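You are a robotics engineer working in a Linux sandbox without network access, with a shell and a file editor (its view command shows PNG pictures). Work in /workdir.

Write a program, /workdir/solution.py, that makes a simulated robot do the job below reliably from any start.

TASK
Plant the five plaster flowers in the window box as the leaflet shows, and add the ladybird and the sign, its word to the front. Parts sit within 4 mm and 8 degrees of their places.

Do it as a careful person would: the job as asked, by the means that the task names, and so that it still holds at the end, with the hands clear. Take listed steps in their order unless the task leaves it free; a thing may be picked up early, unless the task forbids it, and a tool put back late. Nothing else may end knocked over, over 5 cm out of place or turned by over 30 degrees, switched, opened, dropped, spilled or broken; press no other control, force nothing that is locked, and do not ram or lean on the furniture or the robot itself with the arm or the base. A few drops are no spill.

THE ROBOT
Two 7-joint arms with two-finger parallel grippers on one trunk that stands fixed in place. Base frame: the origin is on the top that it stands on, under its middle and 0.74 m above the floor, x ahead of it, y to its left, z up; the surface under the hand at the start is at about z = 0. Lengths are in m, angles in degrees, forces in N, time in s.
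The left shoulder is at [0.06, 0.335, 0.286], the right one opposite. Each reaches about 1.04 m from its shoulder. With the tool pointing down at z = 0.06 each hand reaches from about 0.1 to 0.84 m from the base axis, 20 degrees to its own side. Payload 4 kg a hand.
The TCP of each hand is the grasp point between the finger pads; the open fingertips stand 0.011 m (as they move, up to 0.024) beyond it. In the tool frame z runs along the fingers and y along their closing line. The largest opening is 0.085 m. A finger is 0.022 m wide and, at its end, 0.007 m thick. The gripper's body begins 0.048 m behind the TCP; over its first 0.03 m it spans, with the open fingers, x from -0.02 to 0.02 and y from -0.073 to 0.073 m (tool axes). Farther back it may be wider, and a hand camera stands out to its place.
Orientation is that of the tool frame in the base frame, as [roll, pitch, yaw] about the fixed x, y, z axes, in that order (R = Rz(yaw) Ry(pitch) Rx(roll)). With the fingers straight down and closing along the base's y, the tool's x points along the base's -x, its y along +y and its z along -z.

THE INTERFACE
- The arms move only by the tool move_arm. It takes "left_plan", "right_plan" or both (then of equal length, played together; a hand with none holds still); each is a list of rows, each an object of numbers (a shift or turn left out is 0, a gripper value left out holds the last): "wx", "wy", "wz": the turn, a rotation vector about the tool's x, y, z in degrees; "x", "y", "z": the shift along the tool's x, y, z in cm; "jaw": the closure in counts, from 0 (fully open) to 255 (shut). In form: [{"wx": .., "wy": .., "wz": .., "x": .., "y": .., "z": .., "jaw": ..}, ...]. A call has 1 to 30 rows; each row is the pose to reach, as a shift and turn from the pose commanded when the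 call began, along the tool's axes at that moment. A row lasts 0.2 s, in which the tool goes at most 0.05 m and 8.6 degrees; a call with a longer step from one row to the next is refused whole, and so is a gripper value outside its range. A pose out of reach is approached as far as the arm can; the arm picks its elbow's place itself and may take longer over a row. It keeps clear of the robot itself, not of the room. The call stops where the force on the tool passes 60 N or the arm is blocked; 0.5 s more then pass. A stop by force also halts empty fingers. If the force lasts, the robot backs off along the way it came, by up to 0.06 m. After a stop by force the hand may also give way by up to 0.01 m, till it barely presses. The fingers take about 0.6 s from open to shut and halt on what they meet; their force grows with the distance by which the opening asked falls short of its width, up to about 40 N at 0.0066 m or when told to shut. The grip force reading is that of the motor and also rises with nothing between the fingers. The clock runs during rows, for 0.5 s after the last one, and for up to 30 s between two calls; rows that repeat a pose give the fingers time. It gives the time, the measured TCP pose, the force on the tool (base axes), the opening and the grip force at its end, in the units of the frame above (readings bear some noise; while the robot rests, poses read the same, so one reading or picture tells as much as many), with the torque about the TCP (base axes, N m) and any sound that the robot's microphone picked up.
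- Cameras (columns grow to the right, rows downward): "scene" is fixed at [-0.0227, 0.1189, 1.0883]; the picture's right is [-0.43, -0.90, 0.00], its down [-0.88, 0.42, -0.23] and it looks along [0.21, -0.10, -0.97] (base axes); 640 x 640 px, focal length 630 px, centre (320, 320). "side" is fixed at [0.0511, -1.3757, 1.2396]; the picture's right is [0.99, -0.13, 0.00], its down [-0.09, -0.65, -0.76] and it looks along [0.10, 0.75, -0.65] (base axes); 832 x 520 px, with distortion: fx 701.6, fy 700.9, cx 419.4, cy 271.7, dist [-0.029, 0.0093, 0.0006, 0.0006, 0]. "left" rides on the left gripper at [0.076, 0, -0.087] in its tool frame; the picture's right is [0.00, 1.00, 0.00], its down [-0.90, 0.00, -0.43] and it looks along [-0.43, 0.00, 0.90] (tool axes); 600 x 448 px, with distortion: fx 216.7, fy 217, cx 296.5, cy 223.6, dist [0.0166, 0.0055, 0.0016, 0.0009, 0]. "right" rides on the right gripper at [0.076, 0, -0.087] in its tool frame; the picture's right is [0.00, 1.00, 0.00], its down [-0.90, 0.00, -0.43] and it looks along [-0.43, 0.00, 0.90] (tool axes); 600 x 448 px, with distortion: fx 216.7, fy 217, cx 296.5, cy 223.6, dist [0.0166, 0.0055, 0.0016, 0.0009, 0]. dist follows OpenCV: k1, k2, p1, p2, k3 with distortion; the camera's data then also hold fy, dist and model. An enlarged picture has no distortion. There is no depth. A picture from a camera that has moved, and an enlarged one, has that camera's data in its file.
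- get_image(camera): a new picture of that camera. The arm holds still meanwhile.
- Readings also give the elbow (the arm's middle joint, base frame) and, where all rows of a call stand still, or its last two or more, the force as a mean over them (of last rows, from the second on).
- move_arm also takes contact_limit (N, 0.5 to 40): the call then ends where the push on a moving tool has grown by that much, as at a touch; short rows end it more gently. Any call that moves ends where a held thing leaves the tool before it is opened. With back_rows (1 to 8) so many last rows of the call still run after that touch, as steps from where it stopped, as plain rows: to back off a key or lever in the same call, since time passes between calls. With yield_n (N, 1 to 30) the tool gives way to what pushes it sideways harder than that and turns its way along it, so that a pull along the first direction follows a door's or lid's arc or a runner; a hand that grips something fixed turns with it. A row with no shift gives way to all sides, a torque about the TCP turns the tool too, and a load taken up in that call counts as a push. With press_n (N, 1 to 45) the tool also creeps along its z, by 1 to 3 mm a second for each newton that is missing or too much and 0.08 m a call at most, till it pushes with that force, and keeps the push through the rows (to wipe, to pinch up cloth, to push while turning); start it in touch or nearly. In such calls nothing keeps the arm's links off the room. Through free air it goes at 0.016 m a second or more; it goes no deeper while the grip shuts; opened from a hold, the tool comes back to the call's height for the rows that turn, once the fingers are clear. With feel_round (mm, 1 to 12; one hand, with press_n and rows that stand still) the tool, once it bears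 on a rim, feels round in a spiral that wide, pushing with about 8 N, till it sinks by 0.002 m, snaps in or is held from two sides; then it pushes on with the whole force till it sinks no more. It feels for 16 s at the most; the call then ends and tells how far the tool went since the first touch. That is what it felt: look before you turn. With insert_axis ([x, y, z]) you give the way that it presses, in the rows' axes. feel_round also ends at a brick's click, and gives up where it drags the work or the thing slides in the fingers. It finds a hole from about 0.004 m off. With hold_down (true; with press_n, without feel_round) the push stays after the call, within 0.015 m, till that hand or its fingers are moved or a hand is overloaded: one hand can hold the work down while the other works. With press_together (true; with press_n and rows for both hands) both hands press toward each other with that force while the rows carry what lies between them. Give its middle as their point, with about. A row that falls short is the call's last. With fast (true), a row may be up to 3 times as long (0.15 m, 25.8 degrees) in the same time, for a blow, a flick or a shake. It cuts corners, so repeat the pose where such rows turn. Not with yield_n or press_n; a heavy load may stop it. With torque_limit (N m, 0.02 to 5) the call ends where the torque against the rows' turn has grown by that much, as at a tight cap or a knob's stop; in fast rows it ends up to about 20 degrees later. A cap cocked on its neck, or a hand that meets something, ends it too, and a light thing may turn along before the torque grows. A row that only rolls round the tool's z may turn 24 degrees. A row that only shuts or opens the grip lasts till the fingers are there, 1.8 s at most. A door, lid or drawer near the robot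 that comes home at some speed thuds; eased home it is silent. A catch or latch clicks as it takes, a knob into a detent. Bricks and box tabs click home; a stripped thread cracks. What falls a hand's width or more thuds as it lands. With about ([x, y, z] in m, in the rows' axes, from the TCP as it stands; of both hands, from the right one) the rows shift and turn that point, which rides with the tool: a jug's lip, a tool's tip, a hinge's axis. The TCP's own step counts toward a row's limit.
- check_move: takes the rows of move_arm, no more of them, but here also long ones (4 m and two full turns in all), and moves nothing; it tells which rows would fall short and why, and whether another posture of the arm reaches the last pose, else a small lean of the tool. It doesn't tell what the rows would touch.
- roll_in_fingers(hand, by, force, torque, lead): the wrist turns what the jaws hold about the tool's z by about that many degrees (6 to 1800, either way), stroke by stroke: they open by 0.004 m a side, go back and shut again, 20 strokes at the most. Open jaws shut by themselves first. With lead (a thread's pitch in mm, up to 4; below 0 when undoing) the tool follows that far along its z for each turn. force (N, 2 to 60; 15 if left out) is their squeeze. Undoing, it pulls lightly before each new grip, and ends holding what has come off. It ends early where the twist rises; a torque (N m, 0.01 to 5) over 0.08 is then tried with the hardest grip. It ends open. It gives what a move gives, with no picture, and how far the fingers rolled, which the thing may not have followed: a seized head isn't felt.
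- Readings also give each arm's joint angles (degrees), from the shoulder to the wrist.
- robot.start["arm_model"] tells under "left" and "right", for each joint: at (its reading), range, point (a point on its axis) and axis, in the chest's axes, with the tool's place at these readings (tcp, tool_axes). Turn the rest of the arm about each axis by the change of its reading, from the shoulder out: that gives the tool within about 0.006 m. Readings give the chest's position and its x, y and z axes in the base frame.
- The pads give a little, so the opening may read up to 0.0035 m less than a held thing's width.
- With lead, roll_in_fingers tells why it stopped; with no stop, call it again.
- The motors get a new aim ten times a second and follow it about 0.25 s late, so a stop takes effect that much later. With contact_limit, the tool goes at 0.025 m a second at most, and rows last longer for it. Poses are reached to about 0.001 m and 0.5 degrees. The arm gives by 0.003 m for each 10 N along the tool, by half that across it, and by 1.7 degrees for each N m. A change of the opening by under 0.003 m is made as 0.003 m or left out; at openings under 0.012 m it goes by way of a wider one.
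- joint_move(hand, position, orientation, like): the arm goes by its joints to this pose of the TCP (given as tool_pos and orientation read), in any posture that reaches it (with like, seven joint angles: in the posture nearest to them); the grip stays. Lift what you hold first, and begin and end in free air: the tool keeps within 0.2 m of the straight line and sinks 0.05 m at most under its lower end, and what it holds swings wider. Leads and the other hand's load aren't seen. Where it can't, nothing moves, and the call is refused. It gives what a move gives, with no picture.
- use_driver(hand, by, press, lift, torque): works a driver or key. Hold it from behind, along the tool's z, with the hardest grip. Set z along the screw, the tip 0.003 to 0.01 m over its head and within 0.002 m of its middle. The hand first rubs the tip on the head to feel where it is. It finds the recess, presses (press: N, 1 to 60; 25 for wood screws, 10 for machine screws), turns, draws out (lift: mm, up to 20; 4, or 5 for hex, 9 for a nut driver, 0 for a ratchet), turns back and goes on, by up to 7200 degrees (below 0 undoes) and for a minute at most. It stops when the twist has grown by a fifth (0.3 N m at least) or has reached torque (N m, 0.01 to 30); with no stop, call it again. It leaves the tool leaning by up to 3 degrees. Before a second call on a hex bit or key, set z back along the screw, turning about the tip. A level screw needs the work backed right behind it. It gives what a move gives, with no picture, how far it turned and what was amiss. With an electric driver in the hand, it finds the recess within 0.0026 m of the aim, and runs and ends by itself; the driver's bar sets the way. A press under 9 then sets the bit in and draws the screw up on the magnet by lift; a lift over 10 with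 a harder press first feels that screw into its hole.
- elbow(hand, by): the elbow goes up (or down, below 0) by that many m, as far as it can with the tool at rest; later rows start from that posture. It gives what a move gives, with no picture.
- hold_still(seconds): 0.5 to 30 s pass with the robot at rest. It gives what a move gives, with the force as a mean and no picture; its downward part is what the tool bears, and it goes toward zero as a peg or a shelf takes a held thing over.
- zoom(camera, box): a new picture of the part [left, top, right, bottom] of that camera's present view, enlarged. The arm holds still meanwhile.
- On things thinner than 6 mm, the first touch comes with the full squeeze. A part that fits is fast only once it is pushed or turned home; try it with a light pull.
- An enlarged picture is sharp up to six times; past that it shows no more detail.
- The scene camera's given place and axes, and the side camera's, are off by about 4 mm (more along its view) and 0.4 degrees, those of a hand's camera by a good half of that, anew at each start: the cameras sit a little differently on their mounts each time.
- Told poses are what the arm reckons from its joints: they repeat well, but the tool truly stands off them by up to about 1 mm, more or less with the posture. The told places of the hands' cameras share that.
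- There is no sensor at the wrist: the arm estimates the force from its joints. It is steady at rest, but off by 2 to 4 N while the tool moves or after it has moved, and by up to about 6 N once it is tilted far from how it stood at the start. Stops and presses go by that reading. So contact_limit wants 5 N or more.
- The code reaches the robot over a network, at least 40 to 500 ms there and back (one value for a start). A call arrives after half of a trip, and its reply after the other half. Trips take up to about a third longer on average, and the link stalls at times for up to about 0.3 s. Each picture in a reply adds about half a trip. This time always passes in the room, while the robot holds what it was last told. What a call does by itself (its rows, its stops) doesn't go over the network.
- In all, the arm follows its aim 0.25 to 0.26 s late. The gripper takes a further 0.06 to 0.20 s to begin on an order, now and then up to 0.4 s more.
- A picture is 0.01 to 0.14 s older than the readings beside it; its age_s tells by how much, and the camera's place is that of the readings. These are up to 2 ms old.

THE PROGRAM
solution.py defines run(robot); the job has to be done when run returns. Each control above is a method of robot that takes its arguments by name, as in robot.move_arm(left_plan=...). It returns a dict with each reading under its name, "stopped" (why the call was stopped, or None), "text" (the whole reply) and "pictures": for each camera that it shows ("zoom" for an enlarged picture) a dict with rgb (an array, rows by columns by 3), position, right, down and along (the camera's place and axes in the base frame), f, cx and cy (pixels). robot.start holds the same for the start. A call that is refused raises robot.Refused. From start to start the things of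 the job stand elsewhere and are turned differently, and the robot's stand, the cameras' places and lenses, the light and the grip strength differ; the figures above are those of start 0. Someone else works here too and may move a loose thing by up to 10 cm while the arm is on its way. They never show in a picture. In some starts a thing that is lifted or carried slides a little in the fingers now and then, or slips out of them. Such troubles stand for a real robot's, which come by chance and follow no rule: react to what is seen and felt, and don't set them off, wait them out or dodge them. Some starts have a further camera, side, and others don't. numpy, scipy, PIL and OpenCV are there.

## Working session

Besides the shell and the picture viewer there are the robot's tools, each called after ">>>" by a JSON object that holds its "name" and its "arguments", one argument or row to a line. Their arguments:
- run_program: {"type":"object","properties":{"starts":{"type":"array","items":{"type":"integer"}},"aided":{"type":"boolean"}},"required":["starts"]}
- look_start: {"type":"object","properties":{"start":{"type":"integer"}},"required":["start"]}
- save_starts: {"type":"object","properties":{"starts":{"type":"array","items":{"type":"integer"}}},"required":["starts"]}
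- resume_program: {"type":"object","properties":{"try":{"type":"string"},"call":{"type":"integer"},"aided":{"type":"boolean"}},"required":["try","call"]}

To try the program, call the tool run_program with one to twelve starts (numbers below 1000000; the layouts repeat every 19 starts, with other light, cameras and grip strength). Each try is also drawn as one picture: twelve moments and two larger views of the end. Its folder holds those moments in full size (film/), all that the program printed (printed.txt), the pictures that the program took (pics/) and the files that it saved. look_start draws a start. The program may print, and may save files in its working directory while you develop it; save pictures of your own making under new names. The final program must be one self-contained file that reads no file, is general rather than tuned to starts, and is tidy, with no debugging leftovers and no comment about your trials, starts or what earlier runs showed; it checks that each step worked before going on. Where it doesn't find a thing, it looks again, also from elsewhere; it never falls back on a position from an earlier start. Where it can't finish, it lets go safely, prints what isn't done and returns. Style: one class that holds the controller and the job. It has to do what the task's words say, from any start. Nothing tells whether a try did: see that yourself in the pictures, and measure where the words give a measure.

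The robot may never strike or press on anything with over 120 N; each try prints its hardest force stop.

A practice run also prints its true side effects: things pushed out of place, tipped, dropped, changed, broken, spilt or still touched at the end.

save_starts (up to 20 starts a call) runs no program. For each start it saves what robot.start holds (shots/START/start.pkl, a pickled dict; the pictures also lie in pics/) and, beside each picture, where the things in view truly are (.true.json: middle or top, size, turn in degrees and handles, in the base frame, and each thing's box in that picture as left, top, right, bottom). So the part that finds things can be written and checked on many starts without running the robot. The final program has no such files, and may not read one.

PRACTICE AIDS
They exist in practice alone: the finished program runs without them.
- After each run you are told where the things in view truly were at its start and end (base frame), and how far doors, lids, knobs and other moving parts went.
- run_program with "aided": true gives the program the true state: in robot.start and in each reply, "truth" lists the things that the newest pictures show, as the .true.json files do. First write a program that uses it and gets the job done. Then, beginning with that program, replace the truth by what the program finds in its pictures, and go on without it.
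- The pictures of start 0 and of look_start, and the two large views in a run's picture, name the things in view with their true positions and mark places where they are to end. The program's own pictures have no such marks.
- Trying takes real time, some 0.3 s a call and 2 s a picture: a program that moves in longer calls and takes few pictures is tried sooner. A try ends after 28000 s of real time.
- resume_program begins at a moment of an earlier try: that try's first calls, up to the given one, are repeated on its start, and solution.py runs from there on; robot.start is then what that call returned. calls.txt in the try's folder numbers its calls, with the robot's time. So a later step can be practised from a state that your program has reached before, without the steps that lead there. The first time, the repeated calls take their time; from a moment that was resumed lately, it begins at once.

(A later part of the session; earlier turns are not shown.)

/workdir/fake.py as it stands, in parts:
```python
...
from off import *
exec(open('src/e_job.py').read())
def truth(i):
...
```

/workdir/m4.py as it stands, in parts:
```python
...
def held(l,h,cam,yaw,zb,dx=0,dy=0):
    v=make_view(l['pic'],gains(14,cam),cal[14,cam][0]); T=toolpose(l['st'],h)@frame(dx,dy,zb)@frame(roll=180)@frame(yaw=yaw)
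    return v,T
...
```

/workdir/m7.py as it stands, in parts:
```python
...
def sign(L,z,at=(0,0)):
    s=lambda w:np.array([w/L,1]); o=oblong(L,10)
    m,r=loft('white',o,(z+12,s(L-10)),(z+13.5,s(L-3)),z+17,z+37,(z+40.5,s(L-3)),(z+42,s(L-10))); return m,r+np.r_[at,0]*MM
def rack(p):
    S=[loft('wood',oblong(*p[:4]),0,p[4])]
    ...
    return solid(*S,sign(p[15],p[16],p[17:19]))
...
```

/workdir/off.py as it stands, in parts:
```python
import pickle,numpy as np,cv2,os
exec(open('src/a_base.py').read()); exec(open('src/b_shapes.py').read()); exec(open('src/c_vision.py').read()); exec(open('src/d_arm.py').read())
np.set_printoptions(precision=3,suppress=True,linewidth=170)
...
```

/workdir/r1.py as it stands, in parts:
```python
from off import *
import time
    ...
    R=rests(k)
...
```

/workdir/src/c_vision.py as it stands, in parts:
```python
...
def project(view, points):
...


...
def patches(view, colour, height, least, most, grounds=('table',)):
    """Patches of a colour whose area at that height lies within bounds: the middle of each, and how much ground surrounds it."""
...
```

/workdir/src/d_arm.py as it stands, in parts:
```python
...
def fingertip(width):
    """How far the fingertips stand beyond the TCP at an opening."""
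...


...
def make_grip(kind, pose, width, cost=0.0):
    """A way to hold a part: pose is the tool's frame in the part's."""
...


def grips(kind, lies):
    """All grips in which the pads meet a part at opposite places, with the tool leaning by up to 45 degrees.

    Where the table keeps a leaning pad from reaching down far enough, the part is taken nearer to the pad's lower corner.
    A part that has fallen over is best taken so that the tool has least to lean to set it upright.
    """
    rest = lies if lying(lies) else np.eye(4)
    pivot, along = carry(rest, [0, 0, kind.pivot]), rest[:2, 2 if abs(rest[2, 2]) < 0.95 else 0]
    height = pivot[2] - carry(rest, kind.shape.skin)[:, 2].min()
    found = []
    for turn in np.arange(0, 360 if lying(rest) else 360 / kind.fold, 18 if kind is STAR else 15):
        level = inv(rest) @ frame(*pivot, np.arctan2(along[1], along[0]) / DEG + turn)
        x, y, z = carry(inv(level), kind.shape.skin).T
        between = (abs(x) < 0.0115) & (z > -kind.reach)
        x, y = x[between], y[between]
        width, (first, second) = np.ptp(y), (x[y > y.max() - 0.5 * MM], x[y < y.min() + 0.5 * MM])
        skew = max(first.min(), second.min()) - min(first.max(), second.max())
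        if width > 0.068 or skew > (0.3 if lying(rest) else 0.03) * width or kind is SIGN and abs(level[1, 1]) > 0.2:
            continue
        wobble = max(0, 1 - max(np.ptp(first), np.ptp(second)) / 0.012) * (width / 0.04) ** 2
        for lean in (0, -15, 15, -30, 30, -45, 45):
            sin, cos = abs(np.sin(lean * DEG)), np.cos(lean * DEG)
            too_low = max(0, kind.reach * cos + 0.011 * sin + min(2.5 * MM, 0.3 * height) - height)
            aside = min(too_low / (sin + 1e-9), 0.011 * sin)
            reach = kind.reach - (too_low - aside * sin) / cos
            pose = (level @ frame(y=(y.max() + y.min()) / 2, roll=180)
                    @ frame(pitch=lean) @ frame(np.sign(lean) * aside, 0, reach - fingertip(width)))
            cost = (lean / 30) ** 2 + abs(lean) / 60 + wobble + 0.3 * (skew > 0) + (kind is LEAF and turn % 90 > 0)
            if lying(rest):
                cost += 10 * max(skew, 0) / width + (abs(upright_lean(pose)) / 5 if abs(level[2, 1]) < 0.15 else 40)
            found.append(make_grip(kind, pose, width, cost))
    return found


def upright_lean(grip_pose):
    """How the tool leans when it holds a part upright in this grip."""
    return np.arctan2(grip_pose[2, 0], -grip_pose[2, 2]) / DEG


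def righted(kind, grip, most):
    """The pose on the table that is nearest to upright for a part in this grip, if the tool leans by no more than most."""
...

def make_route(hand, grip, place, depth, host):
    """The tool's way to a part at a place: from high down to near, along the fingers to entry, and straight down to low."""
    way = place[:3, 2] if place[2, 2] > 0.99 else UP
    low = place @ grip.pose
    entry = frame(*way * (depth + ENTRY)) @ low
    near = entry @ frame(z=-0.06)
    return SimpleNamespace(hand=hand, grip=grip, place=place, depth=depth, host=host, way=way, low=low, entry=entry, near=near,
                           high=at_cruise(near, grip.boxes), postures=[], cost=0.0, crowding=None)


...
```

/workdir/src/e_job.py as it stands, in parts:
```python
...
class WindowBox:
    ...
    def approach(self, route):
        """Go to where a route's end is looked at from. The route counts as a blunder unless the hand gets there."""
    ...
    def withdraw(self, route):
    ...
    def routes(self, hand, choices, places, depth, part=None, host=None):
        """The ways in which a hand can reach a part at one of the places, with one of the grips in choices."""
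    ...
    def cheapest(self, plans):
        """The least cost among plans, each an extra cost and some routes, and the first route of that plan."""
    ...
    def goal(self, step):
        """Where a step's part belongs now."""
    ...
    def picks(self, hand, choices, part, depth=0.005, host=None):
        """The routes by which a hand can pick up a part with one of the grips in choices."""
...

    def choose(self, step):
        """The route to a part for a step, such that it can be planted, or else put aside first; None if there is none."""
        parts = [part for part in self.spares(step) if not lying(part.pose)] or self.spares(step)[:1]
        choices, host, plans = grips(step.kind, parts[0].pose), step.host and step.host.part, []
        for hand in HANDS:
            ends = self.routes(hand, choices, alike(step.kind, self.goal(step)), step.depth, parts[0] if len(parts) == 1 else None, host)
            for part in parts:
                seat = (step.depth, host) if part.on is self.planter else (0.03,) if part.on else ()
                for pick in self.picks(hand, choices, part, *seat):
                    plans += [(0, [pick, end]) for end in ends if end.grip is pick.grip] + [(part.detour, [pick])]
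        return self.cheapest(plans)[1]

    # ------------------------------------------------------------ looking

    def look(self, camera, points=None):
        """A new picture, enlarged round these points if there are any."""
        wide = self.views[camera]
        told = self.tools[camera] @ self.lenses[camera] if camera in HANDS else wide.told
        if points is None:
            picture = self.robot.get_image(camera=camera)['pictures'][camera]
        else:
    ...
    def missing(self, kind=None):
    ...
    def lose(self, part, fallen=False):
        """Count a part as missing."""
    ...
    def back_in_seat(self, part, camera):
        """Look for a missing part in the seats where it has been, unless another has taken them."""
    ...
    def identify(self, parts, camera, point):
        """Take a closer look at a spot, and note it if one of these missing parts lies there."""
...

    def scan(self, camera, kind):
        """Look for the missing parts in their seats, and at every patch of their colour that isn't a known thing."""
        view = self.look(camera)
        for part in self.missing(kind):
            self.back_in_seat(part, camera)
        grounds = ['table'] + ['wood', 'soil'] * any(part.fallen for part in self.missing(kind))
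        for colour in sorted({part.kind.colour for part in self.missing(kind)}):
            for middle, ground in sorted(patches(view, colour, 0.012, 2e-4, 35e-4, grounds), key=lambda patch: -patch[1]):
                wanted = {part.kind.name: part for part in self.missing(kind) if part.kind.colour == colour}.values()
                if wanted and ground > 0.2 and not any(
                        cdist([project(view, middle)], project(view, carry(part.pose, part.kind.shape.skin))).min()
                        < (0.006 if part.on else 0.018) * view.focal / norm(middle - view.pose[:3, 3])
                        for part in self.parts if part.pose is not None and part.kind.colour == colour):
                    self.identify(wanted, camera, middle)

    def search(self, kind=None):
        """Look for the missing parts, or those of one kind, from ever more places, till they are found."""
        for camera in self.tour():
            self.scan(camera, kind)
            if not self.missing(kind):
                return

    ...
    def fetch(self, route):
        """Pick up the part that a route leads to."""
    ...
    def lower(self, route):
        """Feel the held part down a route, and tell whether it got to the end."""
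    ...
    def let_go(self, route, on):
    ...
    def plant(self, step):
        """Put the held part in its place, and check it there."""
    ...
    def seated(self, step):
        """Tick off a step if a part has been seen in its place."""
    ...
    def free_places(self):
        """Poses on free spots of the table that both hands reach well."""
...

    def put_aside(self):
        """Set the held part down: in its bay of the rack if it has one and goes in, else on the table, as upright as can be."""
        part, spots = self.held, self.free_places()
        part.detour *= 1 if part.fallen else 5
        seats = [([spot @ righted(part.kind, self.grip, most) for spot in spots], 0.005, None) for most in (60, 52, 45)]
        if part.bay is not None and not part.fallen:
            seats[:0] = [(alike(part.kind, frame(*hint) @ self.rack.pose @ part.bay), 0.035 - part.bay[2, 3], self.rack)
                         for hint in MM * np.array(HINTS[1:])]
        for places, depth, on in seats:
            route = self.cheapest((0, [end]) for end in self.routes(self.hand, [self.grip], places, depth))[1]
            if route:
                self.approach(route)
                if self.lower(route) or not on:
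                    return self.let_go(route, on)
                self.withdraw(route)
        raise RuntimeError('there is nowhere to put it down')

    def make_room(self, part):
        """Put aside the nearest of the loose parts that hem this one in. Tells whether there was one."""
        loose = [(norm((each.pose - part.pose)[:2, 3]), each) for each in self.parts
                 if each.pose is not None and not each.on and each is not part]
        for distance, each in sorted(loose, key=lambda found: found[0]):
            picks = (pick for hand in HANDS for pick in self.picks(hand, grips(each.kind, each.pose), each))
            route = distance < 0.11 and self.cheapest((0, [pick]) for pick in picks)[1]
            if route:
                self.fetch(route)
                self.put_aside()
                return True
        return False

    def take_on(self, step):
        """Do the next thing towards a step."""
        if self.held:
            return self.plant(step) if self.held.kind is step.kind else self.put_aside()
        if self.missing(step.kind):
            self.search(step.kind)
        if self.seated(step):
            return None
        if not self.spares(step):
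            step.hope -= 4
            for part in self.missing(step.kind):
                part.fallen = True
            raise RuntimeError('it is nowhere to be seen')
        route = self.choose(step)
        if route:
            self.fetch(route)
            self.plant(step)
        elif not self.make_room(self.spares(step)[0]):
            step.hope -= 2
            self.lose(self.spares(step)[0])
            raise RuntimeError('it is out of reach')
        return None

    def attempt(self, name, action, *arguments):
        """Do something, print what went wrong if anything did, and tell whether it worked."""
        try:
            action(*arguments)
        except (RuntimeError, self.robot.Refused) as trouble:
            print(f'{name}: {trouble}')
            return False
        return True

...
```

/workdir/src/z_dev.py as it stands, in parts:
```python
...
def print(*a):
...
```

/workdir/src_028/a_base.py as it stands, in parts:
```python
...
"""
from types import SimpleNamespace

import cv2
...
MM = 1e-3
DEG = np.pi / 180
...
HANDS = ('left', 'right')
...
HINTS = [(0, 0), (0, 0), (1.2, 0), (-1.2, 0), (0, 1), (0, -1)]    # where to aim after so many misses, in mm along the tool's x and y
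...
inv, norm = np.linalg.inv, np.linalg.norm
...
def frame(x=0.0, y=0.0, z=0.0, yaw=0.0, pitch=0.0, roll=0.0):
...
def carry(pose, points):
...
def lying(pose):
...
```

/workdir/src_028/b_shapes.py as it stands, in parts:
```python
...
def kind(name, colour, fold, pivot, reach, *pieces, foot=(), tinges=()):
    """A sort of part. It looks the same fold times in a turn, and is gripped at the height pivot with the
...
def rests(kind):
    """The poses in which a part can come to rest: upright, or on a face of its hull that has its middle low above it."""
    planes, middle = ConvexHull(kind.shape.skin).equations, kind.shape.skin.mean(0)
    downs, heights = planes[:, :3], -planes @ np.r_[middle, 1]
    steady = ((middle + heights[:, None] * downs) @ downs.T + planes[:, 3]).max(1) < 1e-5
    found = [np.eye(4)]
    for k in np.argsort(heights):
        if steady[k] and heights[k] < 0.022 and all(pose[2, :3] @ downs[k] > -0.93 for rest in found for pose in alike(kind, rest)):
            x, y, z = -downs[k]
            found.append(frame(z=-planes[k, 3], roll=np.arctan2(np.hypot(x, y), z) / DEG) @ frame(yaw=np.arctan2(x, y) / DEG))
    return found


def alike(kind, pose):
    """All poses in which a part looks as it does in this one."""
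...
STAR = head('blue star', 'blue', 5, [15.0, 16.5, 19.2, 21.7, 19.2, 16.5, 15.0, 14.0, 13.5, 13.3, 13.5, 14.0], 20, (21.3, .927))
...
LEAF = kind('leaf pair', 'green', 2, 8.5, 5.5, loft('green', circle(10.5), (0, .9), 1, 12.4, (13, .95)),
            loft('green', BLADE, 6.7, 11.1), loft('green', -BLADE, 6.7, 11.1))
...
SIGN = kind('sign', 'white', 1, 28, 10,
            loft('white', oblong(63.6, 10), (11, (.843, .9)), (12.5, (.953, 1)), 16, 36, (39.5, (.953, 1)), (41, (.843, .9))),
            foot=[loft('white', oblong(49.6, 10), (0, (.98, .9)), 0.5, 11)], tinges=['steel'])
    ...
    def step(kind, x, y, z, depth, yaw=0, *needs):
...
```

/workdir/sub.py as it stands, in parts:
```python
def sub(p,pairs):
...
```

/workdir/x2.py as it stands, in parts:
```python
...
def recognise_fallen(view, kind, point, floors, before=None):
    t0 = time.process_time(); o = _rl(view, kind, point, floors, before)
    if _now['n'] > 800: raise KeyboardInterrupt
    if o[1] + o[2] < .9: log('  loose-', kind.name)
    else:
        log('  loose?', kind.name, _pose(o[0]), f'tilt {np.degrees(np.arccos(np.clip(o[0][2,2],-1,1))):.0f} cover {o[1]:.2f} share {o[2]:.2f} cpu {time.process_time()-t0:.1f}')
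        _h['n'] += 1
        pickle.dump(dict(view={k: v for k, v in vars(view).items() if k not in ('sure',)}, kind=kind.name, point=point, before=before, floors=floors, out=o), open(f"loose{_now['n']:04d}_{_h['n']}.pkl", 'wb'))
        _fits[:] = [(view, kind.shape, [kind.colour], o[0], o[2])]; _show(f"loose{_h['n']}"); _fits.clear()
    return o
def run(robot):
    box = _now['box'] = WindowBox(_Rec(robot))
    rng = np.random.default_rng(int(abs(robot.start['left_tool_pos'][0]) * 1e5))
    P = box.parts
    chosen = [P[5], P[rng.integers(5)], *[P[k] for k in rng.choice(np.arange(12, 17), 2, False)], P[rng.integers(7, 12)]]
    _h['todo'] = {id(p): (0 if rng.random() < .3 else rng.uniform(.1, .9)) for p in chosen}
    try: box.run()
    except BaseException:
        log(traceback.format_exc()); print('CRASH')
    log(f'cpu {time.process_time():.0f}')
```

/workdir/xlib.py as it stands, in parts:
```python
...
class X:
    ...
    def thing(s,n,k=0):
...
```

View /workdir/v/r3.png

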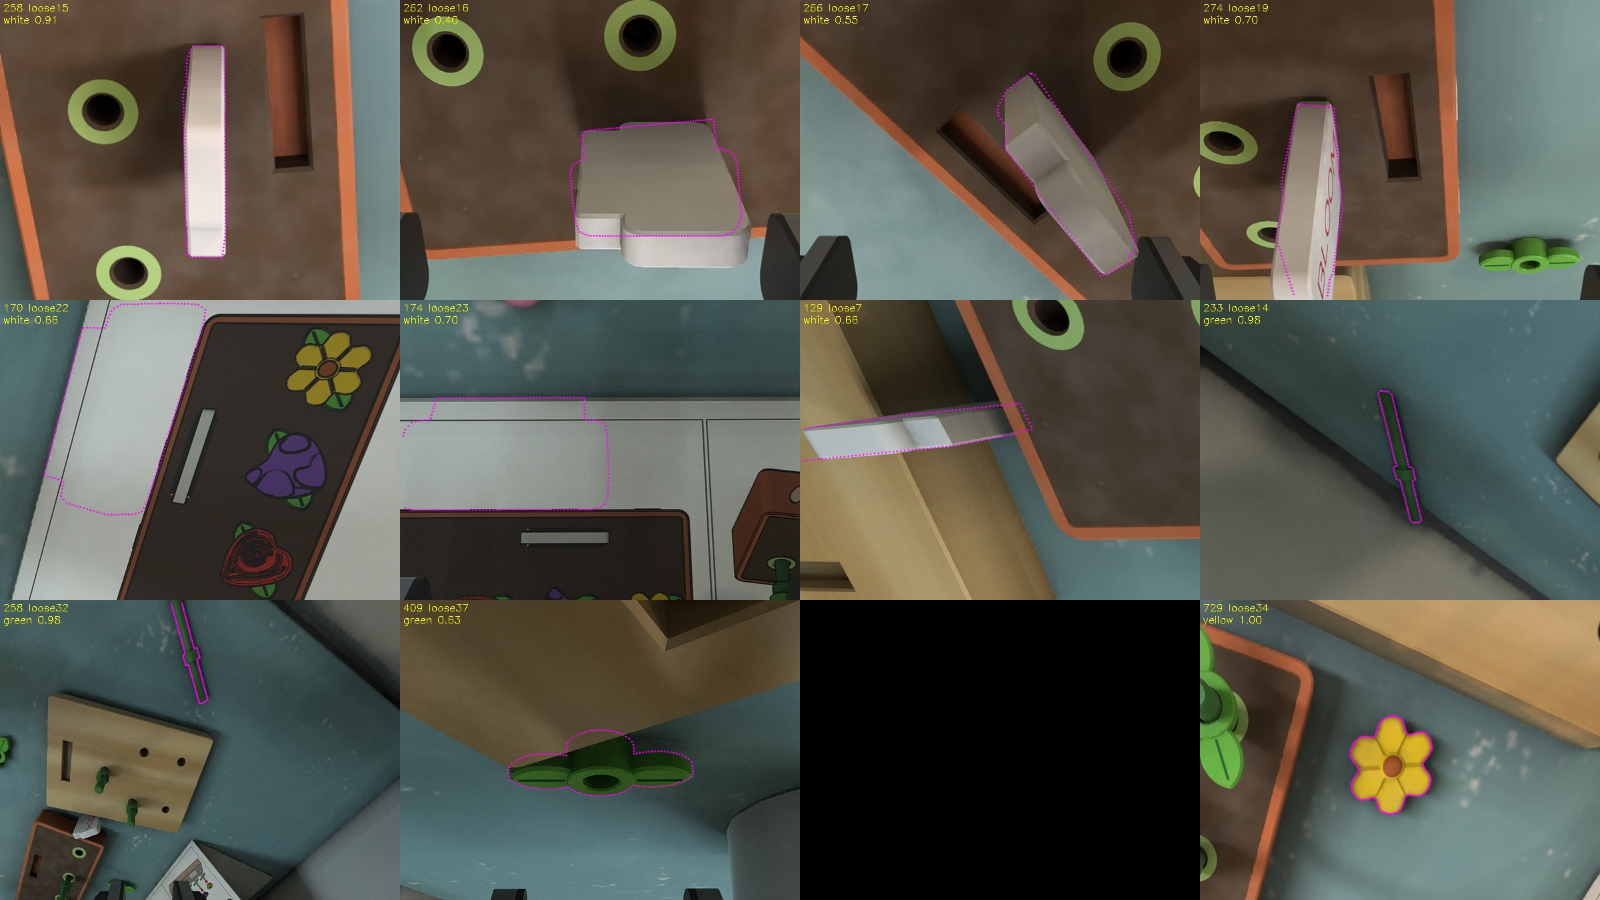

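```bash
cd /workdir && cp -r src src_029 && python - <<'E'
from sub import *
sub('src/a_base.py',[("from types import SimpleNamespace\n","from itertools import product\nfrom types import SimpleNamespace\n")])
sub('src/b_shapes.py',[("heights[k] < 0.022","heights[k] < 0.035")])
p='src/d_arm.py'
sub(p,[(between(p,'def grips(','def make_route('),'''def grips(kind, lies):
    """All grips in which the pads meet a part at opposite places, with the tool leaning by up to 45 degrees.

    Where the ground keeps a leaning pad from reaching down far enough, the part is taken nearer to the pad's lower corner.
    A part that has fallen over is best taken so that the tool has least to lean to set it upright; a stem, at worst, by its foot.
    """
    rest = lies if lying(lies) else np.eye(4)
    ground, along = carry(rest, kind.shape.skin)[:, 2].min(), rest[:2, 2 if abs(rest[2, 2]) < 0.95 else 0]
    found = []
    for pivot, turn in product([kind.pivot, 0.02] if lying(rest) and kind.fold == 24 else [kind.pivot],
                               np.arange(0, 360 if lying(rest) else 360 / kind.fold, 18 if kind is STAR else 15)):
        spot = carry(rest, [0, 0, pivot])
        level, height = inv(rest) @ frame(*spot, np.arctan2(along[1], along[0]) / DEG + turn), spot[2] - ground
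        x, y, z = carry(inv(level), kind.shape.skin).T
        between = (abs(x) < 0.0115) & (z > -kind.reach)
        x, y = x[between], y[between]
        width, (first, second) = np.ptp(y), (x[y > y.max() - 0.5 * MM], x[y < y.min() + 0.5 * MM])
        skew = max(first.min(), second.min()) - min(first.max(), second.max())
        if width > 0.068 or skew > (0.3 if lying(rest) else 0.03) * width or kind is SIGN and abs(level[1, 1]) > 0.2 and skew > 0:
            continue
        wobble = max(0, 1 - max(np.ptp(first), np.ptp(second)) / 0.012) * (width / 0.04) ** 2
        for lean in (0, -15, 15, -30, 30, -45, 45):
            sin, cos = abs(np.sin(lean * DEG)), np.cos(lean * DEG)
            too_low = max(0, kind.reach * cos + 0.011 * sin + min(2.5 * MM, 0.3 * height) - height)
            aside = min(too_low / (sin + 1e-9), 0.011 * sin)
            reach = kind.reach - (too_low - aside * sin) / cos
            pose = (level @ frame(y=(y.max() + y.min()) / 2, roll=180)
                    @ frame(pitch=lean) @ frame(np.sign(lean) * aside, 0, reach - fingertip(width)))
            cost = (lean / 30) ** 2 + abs(lean) / 60 + wobble + 0.3 * (skew > 0) + (kind is LEAF and turn % 90 > 0)
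            if lying(rest):
                rights = pivot == kind.pivot and abs(level[2, 1]) < 0.15
                cost += 10 * max(skew, 0) / width + (abs(upright_lean(pose)) / 5 if rights else 40)
            found.append(make_grip(kind, pose, width, cost))
    return found


def upright_lean(grip_pose):
    """How the tool leans when it holds a part upright in this grip."""
    return np.arctan2(grip_pose[2, 0], -grip_pose[2, 2]) / DEG


def set_down(kind, grip):
    """The poses in which a part in this grip can be set on the table, the best first: upright, or as near to its side as may be."""
    upright = upright_lean(grip.pose)
    leans = [upright] * int(abs(upright) < 61) + [np.clip(upright - 80 * np.sign(upright), -most, most) for most in (55, 45)]
    poses = [frame(roll=180) @ frame(pitch=lean) @ inv(grip.pose) for lean in leans]
    return [frame(*-carry(pose, kind.shape.middle)[:2], -carry(pose, kind.shape.skin)[:, 2].min()) @ pose for pose in poses]


''')])
sub(p,[("kind is SIGN and abs(level[1, 1]) > 0.2 and skew > 0:","kind is SIGN and abs(level[1, 1]) > 0.2 and not lying(rest):")])
p='src/e_job.py'
sub(p,[(between(p,'    def choose(self','    # ------------------------------------------------------------ looking'),'''    def choose(self, step, parts):
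        """The route to one of these parts, such that it can be planted for a step, or else put aside first; None if there is none."""
        choices, host, plans = grips(step.kind, parts[0].pose), step.host and step.host.part, []
        for hand in HANDS:
            ends = self.routes(hand, choices, alike(step.kind, self.goal(step)), step.depth, parts[0] if len(parts) == 1 else None, host)
            for part in parts:
                seat = (step.depth, host) if part.on is self.planter else (0.03,) if part.on else ()
                for pick in self.picks(hand, choices, part, *seat):
                    plans += [(0, [pick, end]) for end in ends if end.grip is pick.grip] + [(part.detour, [pick])]
        return self.cheapest(plans)[1]

'''),
(between(p,'    def put_aside(self','    def make_room('),'''    def put_aside(self):
        """Set the held part down: in its bay of the rack if it has one and goes in, else on the table, where it is easy to take again."""
        part, spots = self.held, self.free_places()
        part.detour *= 1 if part.fallen else 5
        seats = [([spot @ pose for spot in spots], 0.005, None) for pose in set_down(part.kind, self.grip)]
        if part.bay is not None and not part.fallen:
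            seats[:0] = [(alike(part.kind, frame(*hint) @ self.rack.pose @ part.bay), 0.035 - part.bay[2, 3], self.rack)
                         for hint in MM * np.array(HINTS[1:])]
        for places, depth, on in seats:
            ends = self.routes(self.hand, [self.grip], places, depth)
            best = sorted(grips(part.kind, places[0]), key=lambda grip: grip.cost)[:2] if lying(places[0]) else []
            plans = [(0, [end, pick]) for pick in self.routes(self.hand, best, places, depth) for end in ends if end.place is pick.place]
            route = self.cheapest(plans + [(10, [end]) for end in ends])[1]
            if route:
                self.approach(route)
                if self.lower(route) or not on:
                    return self.let_go(route, on)
                self.withdraw(route)
        raise RuntimeError('there is nowhere to put it down')

'''),
(between(p,'    def take_on(self','    def attempt('),'''    def take_on(self, step):
        """Do the next thing towards a step. Of parts that are alike, those that have fallen are used first."""
        if self.held:
            return self.plant(step) if self.held.kind is step.kind else self.put_aside()
        if self.missing(step.kind):
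            self.search(step.kind)
        if self.seated(step):
            return None
        spares = self.spares(step)
        for parts in [[part] for part in spares if part.fallen] + [[part for part in spares if not part.fallen]]:
            route = parts and self.choose(step, parts)
            if route:
                self.fetch(route)
                return self.plant(step)
        if spares and self.make_room(spares[0]):
            return None
        step.hope -= 4
        for part in spares[:1] or self.missing(step.kind):
            self.lose(part, fallen=not spares)
        raise RuntimeError('it is out of reach' if spares else 'it is nowhere to be seen')

'''),
(between(p,'    def scan(self','    def search('),'''    def accounted_for(self, view, point, colour, fallen):
        """Whether a patch at a point belongs to a known part, or to something that stood there before a part fell."""
        if fallen and (norm(self.others - point, axis=1) < 0.007).any():
            return True
        return any(cdist([project(view, point)], project(view, carry(part.pose, part.kind.shape.skin))).min()
                   < (0.006 if part.on and fallen else 0.018) * view.focal / norm(point - view.pose[:3, 3])
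                   for part in self.parts if part.pose is not None and part.kind.colour == colour)

    def scan(self, camera, kind):
        """Look for the missing parts in their seats, and at every patch of their colour that isn't a known thing."""
        view = self.look(camera)
        for part in self.missing(kind):
            self.back_in_seat(part, camera)
        fallen = any(part.fallen for part in self.missing(kind))
        grounds = ['table', 'wood', 'soil'] if fallen else ['table']
        for colour in sorted({part.kind.colour for part in self.missing(kind)}):
            for middle, ground in sorted(patches(view, colour, 0.012, 2e-4, 35e-4, grounds), key=lambda patch: -patch[1]):
                wanted = {part.kind.name: part for part in self.missing(kind) if part.kind.colour == colour}.values()
                if wanted and ground > 0.2 and not self.accounted_for(view, middle, colour, fallen):
                    self.identify(wanted, camera, middle)

''')])
E
grep -n "binary_erosion(filled" -B8 src/c_vision.py | head -14; python r1.py | awk '{ if ($1=="tilt") printf "%s:%s ", $2, $NF; else printf "\n%s %s: ", $1,$2 }' | tail -5
```

```text
348-def other_things(views, known):
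349-    """Points on whatever else may stand on the table. It is taken to be low in front and to lean back, like the leaflet."""
350-    filled = ~seen_through(views)
351-    ground = filled[..., 0] & (cKDTree(known[:, :2]).query(GRID[:, :, 0, :2])[0] > 0.016)
352-    ground = cv2.morphologyEx(np.uint8(ground), cv2.MORPH_OPEN, np.ones((3, 3))) > 0
353-    x = GRID[:, :, 0, 0]
354-    behind = x - np.maximum.accumulate(np.where(ground, x[0], x))
355-    filled &= ground[..., None] & (GRID[..., 2] < 0.05 + 2.5 * behind[..., None])
356:    return GRID[filled & ~binary_erosion(filled, border_value=1)]
ladybird 8: 0:168 180:168 90:112 90:112 90:112 90:112 90:112 90:112 
sign 8: 0:14 90:140 90:140 180:56 65:56 90:56 65:56 90:56 
short stem: 0:7 86:84 
medium stem: 0:7 93:56 
long stem: 0:7 92:56 
```

```bash
cd /workdir && python - <<'E'
from sub import *
p='src/d_arm.py'
sub(p,[("        if width > 0.068 or skew > (0.3 if lying(rest) else 0.03) * width or kind is SIGN and abs(level[1, 1]) > 0.2 and not lying(rest):",
"        if width > 0.068 or skew > (0.3 if may_roll else 0.03) * width or kind is SIGN and abs(level[1, 1]) > 0.2:"),
("""    found = []
    for pivot, turn in product(""","""    may_roll = lying(rest) and np.ptp(kind.shape.skin, axis=0).max() < 0.05
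    found = []
    for pivot, turn in product(""")])
sub('src/e_job.py',[("(norm(self.others - point, axis=1) < 0.007).any()","(norm(self.others[:, :2] - point[:2], axis=1) < 0.006).any()")])
s=open('x2.py').read()
s=s.replace("_now['n'] > 800: raise KeyboardInterrupt","_now['n'] > 700: raise KeyboardInterrupt").replace("print('CRASH')","print('harness: call cap')")
s=s.replace("chosen = [P[5], P[rng.integers(5)], *[P[k] for k in rng.choice(np.arange(12, 17), 2, False)], P[rng.integers(7, 12)]]","chosen = [P[rng.integers(4, 7)], P[rng.integers(4)], P[rng.integers(12, 17)], P[rng.integers(7, 12)]]")
open('x2.py','w').write(s)
E
python r1.py | awk '{ if ($1=="tilt") printf "%s:%s ", $2, $NF; else printf "\n%s %s: ", $1,$2 }' | cut -c1-100; echo; timeout 500 python fake.py 1 5 && python build.py dev x2.py
```

```text
yellow daisy: 0:14 180:168 56:168 90:84 
blue star: 0:28 180:140 63:112 48:112 90:56 
red rose: 0:140 180:168 64:168 64:126 61:140 53:168 53:154 90:112 52:168 47:168 47:168 54:168 90:112
purple bud: 0:126 178:168 61:140 64:140 60:154 56:168 90:126 90:112 48:168 51:168 44:168 51:154 90:1
leaf pair: 0:28 180:56 90:28 
ladybird 8: 0:168 180:168 90:112 90:112 90:112 90:112 90:112 90:112 
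sign 8: 0:14 90:28 90:28 180:14 65:14 90:14 65:14 90:14 
short stem: 0:7 86:28 
medium stem: 0:7 93:28 
long stem: 0:7 92:28 

== layout 1 others 9745 lady [ 0.314 -0.334]
  leaf pair      [l c6.7 t2.6 l15 w56] [l c0.9 t0.9 l15 w57]
  leaf pair      [l c9.6 t1.9 l30 w21] [none] ASIDE [l c10.0 t0.0 l30 w21] [l c1.0 t0.0 l0 w21] [l c0.9 t0.8 l0 w21]
  cpu 20 sim 477 []
== layout 5 others 8950 lady [ 0.295 -0.219]
      travel right [-46.  -4.   0. 101.  -0.  83.  46.] [ 78.  46.   0.  52.  -0.  81. -67.] 76.2 0.0 69.8 0.0 73.7 0.0 56.0 0.0 75.2 0.0 0.1
      travel right [100.  39.   0.  91.  -0.  49. -13.] [66. 30.  0. 84. -0. 66. 61.] 57.7 0.0 0.0
  cpu 25 sim 530 []
1706 lines
```

>>> {"name": "run_program", "arguments": {
  "starts": [1,6,11,13]
}}

```text
start 1: the program ran to its end; ended at 1465 s after 664 calls; force stops 0; side effects: none; picture: runs/030_start1/film.png
truly, at the start (base frame, m): plaster planter middle [0.304, -0.02, 0.023], turned -89.0 degrees; short stem middle [0.273, 0.264, 0.052], turned -68.0 degrees; leaf pair middle [0.085, -0.03, 0.007], turned 112.0 degrees; yellow daisy head middle [0.173, -0.073, 0.011], turned -116.0 degrees; medium stem middle [0.374, 0.267, 0.065], turned -68.0 degrees; leaf pair middle [0.011, -0.094, 0.007], turned 46.0 degrees; purple bud head middle [0.192, -0.219, 0.012], turned -124.0 degrees; long stem middle [0.348, 0.332, 0.078], turned -68.0 degrees; leaf pair middle [0.422, 0.102, 0.007], turned 150.0 degrees; red rose head middle [0.171, -0.408, 0.012], turned 110.0 degrees; medium stem middle [0.302, 0.313, 0.065], turned -68.0 degrees; leaf pair middle [0.41, -0.16, 0.007], turned 91.0 degrees; blue star flower head middle [0.237, -0.312, 0.011], turned -164.0 degrees; short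 stem middle [0.328, 0.248, 0.052], turned -68.0 degrees; leaf pair middle [0.078, 0.118, 0.007], turned -27.0 degrees; pink daisy head middle [0.282, -0.233, 0.011], turned -168.0 degrees
truly, at the end (base frame, m): plaster planter middle [0.304, -0.02, 0.023], turned -89.0 degrees; short stem middle [0.328, -0.139, 0.06], turned -160.0 degrees; leaf pair middle [0.085, -0.03, 0.007], turned 112.0 degrees; yellow daisy head middle [0.173, -0.073, 0.011], turned -116.0 degrees; medium stem middle [0.325, 0.041, 0.073], turned -135.0 degrees; leaf pair middle [0.043, -0.051, 0.011], turned 40.0 degrees; purple bud head middle [0.324, 0.042, 0.131], turned -89.0 degrees; long stem middle [0.126, 0.119, 0.07], turned 27.0 degrees; leaf pair middle [0.327, -0.079, 0.075], turned 126.0 degrees; red rose head middle [0.171, -0.408, 0.012], turned 110.0 degrees; medium stem middle [0.327, -0.079, 0.073], turned -164.0 degrees; leaf pair middle [0.323, 0.101, 0.075], turned 126.0 degrees; blue star flower head middle [0.329, -0.08, 0.13], turned -89.0 degrees; short stem middle [0.323, 0.101, 0.06], turned -29.0 degrees; leaf pair middle [0.325, 0.041, 0.075], turned -54.0 degrees; pink daisy head middle [0.282, -0.233, 0.011], turned -168.0 degrees
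t there (None)
527 1146s blue star: the left hand did not get there (None)
527 1146s blue star: the left arm has no free way
528 1163s blue star: the left hand did not get there (None)
592 1301s long stem: the left arm was stopped on its way
593 1302s long stem: the left hand did not get there (None)
594 1304s long stem: the left hand did not get there (None)
595 1305s long stem: the left hand did not get there (None)
596 1306s long stem: the left hand did not get there (None)
597 1308s long stem: the left hand did not get there (None)
598 1309s long stem: the left hand did not get there (None)
599 1310s long stem: the left hand did not get there (None)
600 1312s long stem: the left hand did not get there (None)
601 1313s leaf pair: the left hand did not get there (None)
602 1315s leaf pair: the left hand did not get there (None)
603 1316s leaf pair: the left hand did not get there (None)
604 1318s leaf pair: the left hand did not get there (None)
605 1320s leaf pair: the left hand did not get there (None)
606 1322s leaf pair: the left hand did not get there (None)
607 1324s leaf pair: the left hand did not get there (None)
608 1326s leaf pair: the left hand did not get there (None)
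609 1328s leaf pair: the left hand did not get there (None)
610 1329s leaf pair: the left hand did not get there (None)
611 1331s yellow daisy: the left hand did not get there (None)
612 1333s yellow daisy: the left hand did not get there (None)
613 1335s yellow daisy: the left hand did not get there (None)
614 1337s yellow daisy: the left hand did not get there (None)
616 1344s yellow daisy: the left arm was stopped on its way
617 1346s yellow daisy: the left hand did not get there (None)
618 1348s yellow daisy: the left hand did not get there (None)
619 1350s yellow daisy: the left hand did not get there (None)
620 1352s yellow daisy: the left hand did not get there (None)
621 1354s yellow daisy: the left hand did not get there (None)
622 1356s purple bud: the left hand did not get there (None)
624 1362s purple bud: the left arm was stopped on its way
625 1364s purple bud: the left hand did not get there (None)
626 1366s purple bud: the left hand did not get there (None)
628 1372s purple bud: the left arm was stopped on its way
630 1379s purple bud: the left arm was stopped on its way
639 1402s purple bud: the left arm has no free way
639 1402s purple bud: the left arm has no free way
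663 1465s Not in place: long stem, leaf pair, leaf pair, yellow daisy, pink daisy, red rose

start 6: the program ran to its end; ended at 1299 s after 701 calls; force stops 0; side effects: none; picture: runs/030_start6/film.png
truly, at the start (base frame, m): plaster planter middle [0.365, 0.036, 0.023], turned -91.0 degrees; short stem middle [0.32, 0.322, 0.052], turned -79.0 degrees; leaf pair middle [0.48, 0.028, 0.007], turned 19.0 degrees; yellow daisy head middle [0.155, 0.036, 0.011], turned -17.0 degrees; medium stem middle [0.42, 0.305, 0.065], turned -79.0 degrees; leaf pair middle [0.474, 0.133, 0.007], turned 165.0 degrees; purple bud head middle [0.408, -0.195, 0.012], turned 173.0 degrees; long stem middle [0.407, 0.374, 0.078], turned -79.0 degrees; leaf pair middle [0.234, -0.259, 0.007], turned 31.0 degrees; red rose head middle [0.22, -0.178, 0.012], turned 139.0 degrees; medium stem middle [0.358, 0.365, 0.065], turned -79.0 degrees; leaf pair middle [0.165, -0.077, 0.007], turned -128.0 degrees; blue star flower head middle [0.471, -0.316, 0.011], turned 57.0 degrees; short stem middle [0.371, 0.296, 0.052], turned -79.0 degrees; leaf pair middle [0.164, 0.153, 0.007], turned -32.0 degrees; pink daisy head middle [0.586, -0.282, 0.011], turned -94.0 degrees
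truly, at the end (base frame, m): plaster planter middle [0.365, 0.036, 0.023], turned -91.0 degrees; short stem middle [0.429, 0.0, 0.008], turned 3.0 degrees; leaf pair middle [0.388, 0.156, 0.075], turned 124.0 degrees; yellow daisy head middle [0.389, 0.156, 0.104], turned 30.0 degrees; medium stem middle [0.388, 0.096, 0.073], turned -136.0 degrees; leaf pair middle [0.474, 0.133, 0.007], turned 165.0 degrees; purple bud head middle [0.387, 0.099, 0.131], turned -90.0 degrees; long stem middle [0.386, -0.084, 0.086], turned -112.0 degrees; leaf pair middle [0.386, -0.024, 0.075], turned 124.0 degrees; red rose head middle [0.221, -0.179, 0.012], turned 136.0 degrees; medium stem middle [0.387, -0.024, 0.073], turned -91.0 degrees; leaf pair middle [0.388, 0.096, 0.075], turned -55.0 degrees; blue star flower head middle [0.388, -0.024, 0.13], turned -91.0 degrees; short stem middle [0.389, 0.156, 0.06], turned -152.0 degrees; leaf pair middle [0.24, -0.04, 0.007], turned -30.0 degrees; pink daisy head middle [0.586, -0.282, 0.011], turned -94.0 degrees
91 185s long stem: it has left the fingers
95 185s long stem: it is out of reach
99 185s long stem: it is out of reach
173 320s short stem: it has left the fingers
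180 332s short stem: it lies otherwise than was thought
234 431s leaf pair: it has left the fingers
337 642s leaf pair: it did not go in
346 657s leaf pair: it did not go in
355 671s leaf pair: it did not go in
364 686s leaf pair: it did not go in
373 700s leaf pair: it did not go in
381 713s leaf pair: it did not go in
390 728s leaf pair: it did not go in
399 742s leaf pair: it did not go in
407 755s leaf pair: it did not go in
416 770s leaf pair: it did not go in
428 795s yellow daisy: it is not where it was
485 891s blue star: it has left the fingers
625 1153s long stem: it is nowhere to be seen
701 1298s harness: call cap

start 11: the program ran to its end; ended at 1125 s after 579 calls; force stops 0; side effects: none; picture: runs/030_start11/film.png
truly, at the start (base frame, m): plaster planter middle [0.33, 0.049, 0.023], turned -84.0 degrees; short stem middle [0.279, 0.321, 0.052], turned -97.0 degrees; leaf pair middle [0.092, 0.02, 0.007], turned -122.0 degrees; yellow daisy head middle [0.342, -0.262, 0.011], turned 170.0 degrees; medium stem middle [0.369, 0.274, 0.065], turned -97.0 degrees; leaf pair middle [0.486, 0.082, 0.007], turned 30.0 degrees; purple bud head middle [0.403, -0.171, 0.012], turned 88.0 degrees; long stem middle [0.378, 0.344, 0.078], turned -97.0 degrees; leaf pair middle [0.102, 0.127, 0.007], turned 103.0 degrees; red rose head middle [0.222, -0.186, 0.012], turned 163.0 degrees; medium stem middle [0.328, 0.35, 0.065], turned -97.0 degrees; leaf pair middle [0.063, -0.122, 0.007], turned 73.0 degrees; blue star flower head middle [0.255, -0.275, 0.011], turned -91.0 degrees; short stem middle [0.319, 0.28, 0.052], turned -97.0 degrees; leaf pair middle [0.553, -0.222, 0.007], turned -24.0 degrees; pink daisy head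 middle [0.169, 0.058, 0.011], turned 41.0 degrees
truly, at the end (base frame, m): plaster planter middle [0.33, 0.049, 0.023], turned -83.0 degrees; short stem middle [0.365, -0.068, 0.06], turned 158.0 degrees; leaf pair middle [0.366, -0.068, 0.075], turned 131.0 degrees; yellow daisy head middle [0.337, 0.17, 0.104], turned -84.0 degrees; medium stem middle [0.345, 0.111, 0.073], turned 164.0 degrees; leaf pair middle [0.359, -0.008, 0.075], turned -49.0 degrees; purple bud head middle [0.343, 0.113, 0.131], turned -83.0 degrees; leaf pair middle [0.344, 0.111, 0.075], turned 131.0 degrees; red rose head middle [0.353, 0.053, 0.157], turned -83.0 degrees; medium stem middle [0.359, -0.009, 0.073], turned -158.0 degrees; leaf pair middle [0.351, 0.051, 0.075], turned 131.0 degrees; blue star flower head middle [0.36, -0.008, 0.13], turned -84.0 degrees; leaf pair middle [0.338, 0.171, 0.075], turned 132.0 degrees; pink daisy head middle [0.307, -0.011, 0.054], turned 41.0 degrees; little sign middle [0.287, 0.104, 0.051], turned -83.0 degrees; painted ladybird middle [0.309, -0.043, 0.05], turned -84.0 degrees
72 163s sign: it has left the fingers
76 163s sign: it is out of reach
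79 163s sign: it is out of reach
114 234s medium stem: it has left the fingers
151 287s medium stem: it does not sit right
246 455s leaf pair: it has left the fingers
386 733s pink daisy: it has left the fingers
389 733s pink daisy: it is out of reach
392 733s pink daisy: it is out of reach
460 876s sign: it lies otherwise than was thought
470 896s sign: it has left the fingers
486 932s sign: it lies otherwise than was thought
522 1024s sign: it did not go in
534 1041s sign: it does not sit right
573 1107s pink daisy: it is out of reach
576 1107s pink daisy: it is out of reach
579 1125s Not in place: pink daisy

start 13: the program ran to its end; ended at 1492 s after 704 calls; force stops 0; side effects: none; picture: runs/030_start13/film.png
truly, at the start (base frame, m): plaster planter middle [0.343, 0.041, 0.023], turned -88.0 degrees; short stem middle [0.278, 0.325, 0.052], turned -89.0 degrees; leaf pair middle [0.459, 0.119, 0.007], turned -133.0 degrees; yellow daisy head middle [0.079, -0.233, 0.011], turned 129.0 degrees; medium stem middle [0.374, 0.292, 0.065], turned -89.0 degrees; leaf pair middle [0.228, 0.198, 0.007], turned 132.0 degrees; purple bud head middle [0.406, -0.273, 0.012], turned -14.0 degrees; long stem middle [0.373, 0.362, 0.078], turned -89.0 degrees; leaf pair middle [0.487, 0.024, 0.007], turned 57.0 degrees; red rose head middle [0.129, -0.029, 0.012], turned 9.0 degrees; medium stem middle [0.323, 0.361, 0.065], turned -89.0 degrees; leaf pair middle [0.148, 0.083, 0.007], turned -173.0 degrees; blue star flower head middle [0.479, -0.069, 0.011], turned -137.0 degrees; short stem middle [0.324, 0.291, 0.052], turned -89.0 degrees; leaf pair middle [0.234, -0.204, 0.007], turned 100.0 degrees; pink daisy head middle [0.397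, -0.338, 0.011], turned 94.0 degrees
truly, at the end (base frame, m): plaster planter middle [0.343, 0.041, 0.023], turned -88.0 degrees; short stem middle [0.369, -0.079, 0.06], turned 169.0 degrees; leaf pair middle [0.363, 0.101, 0.075], turned 127.0 degrees; yellow daisy head middle [0.362, 0.161, 0.104], turned 152.0 degrees; leaf pair middle [0.362, 0.161, 0.075], turned 127.0 degrees; purple bud head middle [0.363, 0.103, 0.131], turned -89.0 degrees; long stem middle [0.365, 0.041, 0.086], turned -56.0 degrees; leaf pair middle [0.369, -0.079, 0.075], turned -53.0 degrees; red rose head middle [0.367, 0.042, 0.157], turned -88.0 degrees; leaf pair middle [0.367, -0.019, 0.075], turned 127.0 degrees; blue star flower head middle [0.369, -0.018, 0.13], turned -89.0 degrees; short stem middle [0.362, 0.161, 0.06], turned -103.0 degrees; leaf pair middle [0.365, 0.042, 0.075], turned 127.0 degrees; pink daisy head middle [0.369, -0.078, 0.104], turned 91.0 degrees; little sign middle [0.306, 0.099, 0.051], turned -89.0 degrees; painted ladybird middle [0.19, -0.161, 0.01], turned 180.0 degrees
49 114s ladybird: it has left the fingers
147 362s ladybird: it is nowhere to be seen
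218 556s ladybird: it is nowhere to be seen
255 620s long stem: it has left the fingers
431 954s leaf pair: it has left the fingers
443 974s leaf pair: the fingers did not get hold of it
448 982s leaf pair: it lies otherwise than was thought
471 1024s leaf pair: it lies otherwise than was thought
543 1168s leaf pair: it has to come in otherwise than was thought
629 1342s blue star: it has left the fingers
704 1491s harness: call cap
```

```bash
cd /workdir; ls; ls runs | tail -20; wc -l src/*.py
```

```text
a1.py
a2.py
a3.py
a4.py
a5.py
a6.py
a7.py
build.py
cal.pkl
cal14.pkl
cases020.pkl
cases024.pkl
cases025.pkl
cases027.pkl
ck.py
e1.py
e2.py
e3.py
e4.py
e5.py
e6.py
e7.py
e8.py
f1.txt
f2.txt
fake.py
grid.py
heads.pkl
hv.py
ikfit.py
lady.pkl
lg.sh
log.txt
m1.py
m10.py
m11.py
m12.py
m13.py
m14.py
m15.py
m16.py
m17.py
m18.py
m2.py
m3.py
m4.py
m5.py
m6.py
m7.py
m8.py
m9.py
mc1.pkl
mc1.py
mc1.txt
mont.py
off.py
pics
plan.pkl
r1.py
r2.py
r4.py
r5.py
runs
shots
show.py
solution.py
src
src_020
src_025
src_027
src_028
src_029
st1.py
st2.py
st3.py
st4.py
st5.py
start0
sub.py
t.png
t1.py
t2.py
t3.py
t4.py
tab.py
v
vis.py
x1.py
x2.py
xlib.py
027_start61
027_start62
027_start63
027_start64
027_start65
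027_start66
027_start67
027_start68
028_start0
028_start2
028_start4
028_start9
029_start0
029_start2
029_start4
029_start9
030_start1
030_start11
030_start13
030_start6
   99 src/a_base.py
  141 src/b_shapes.py
  358 src/c_vision.py
  197 src/d_arm.py
  770 src/e_job.py
   95 src/z_dev.py
 1660 total
```

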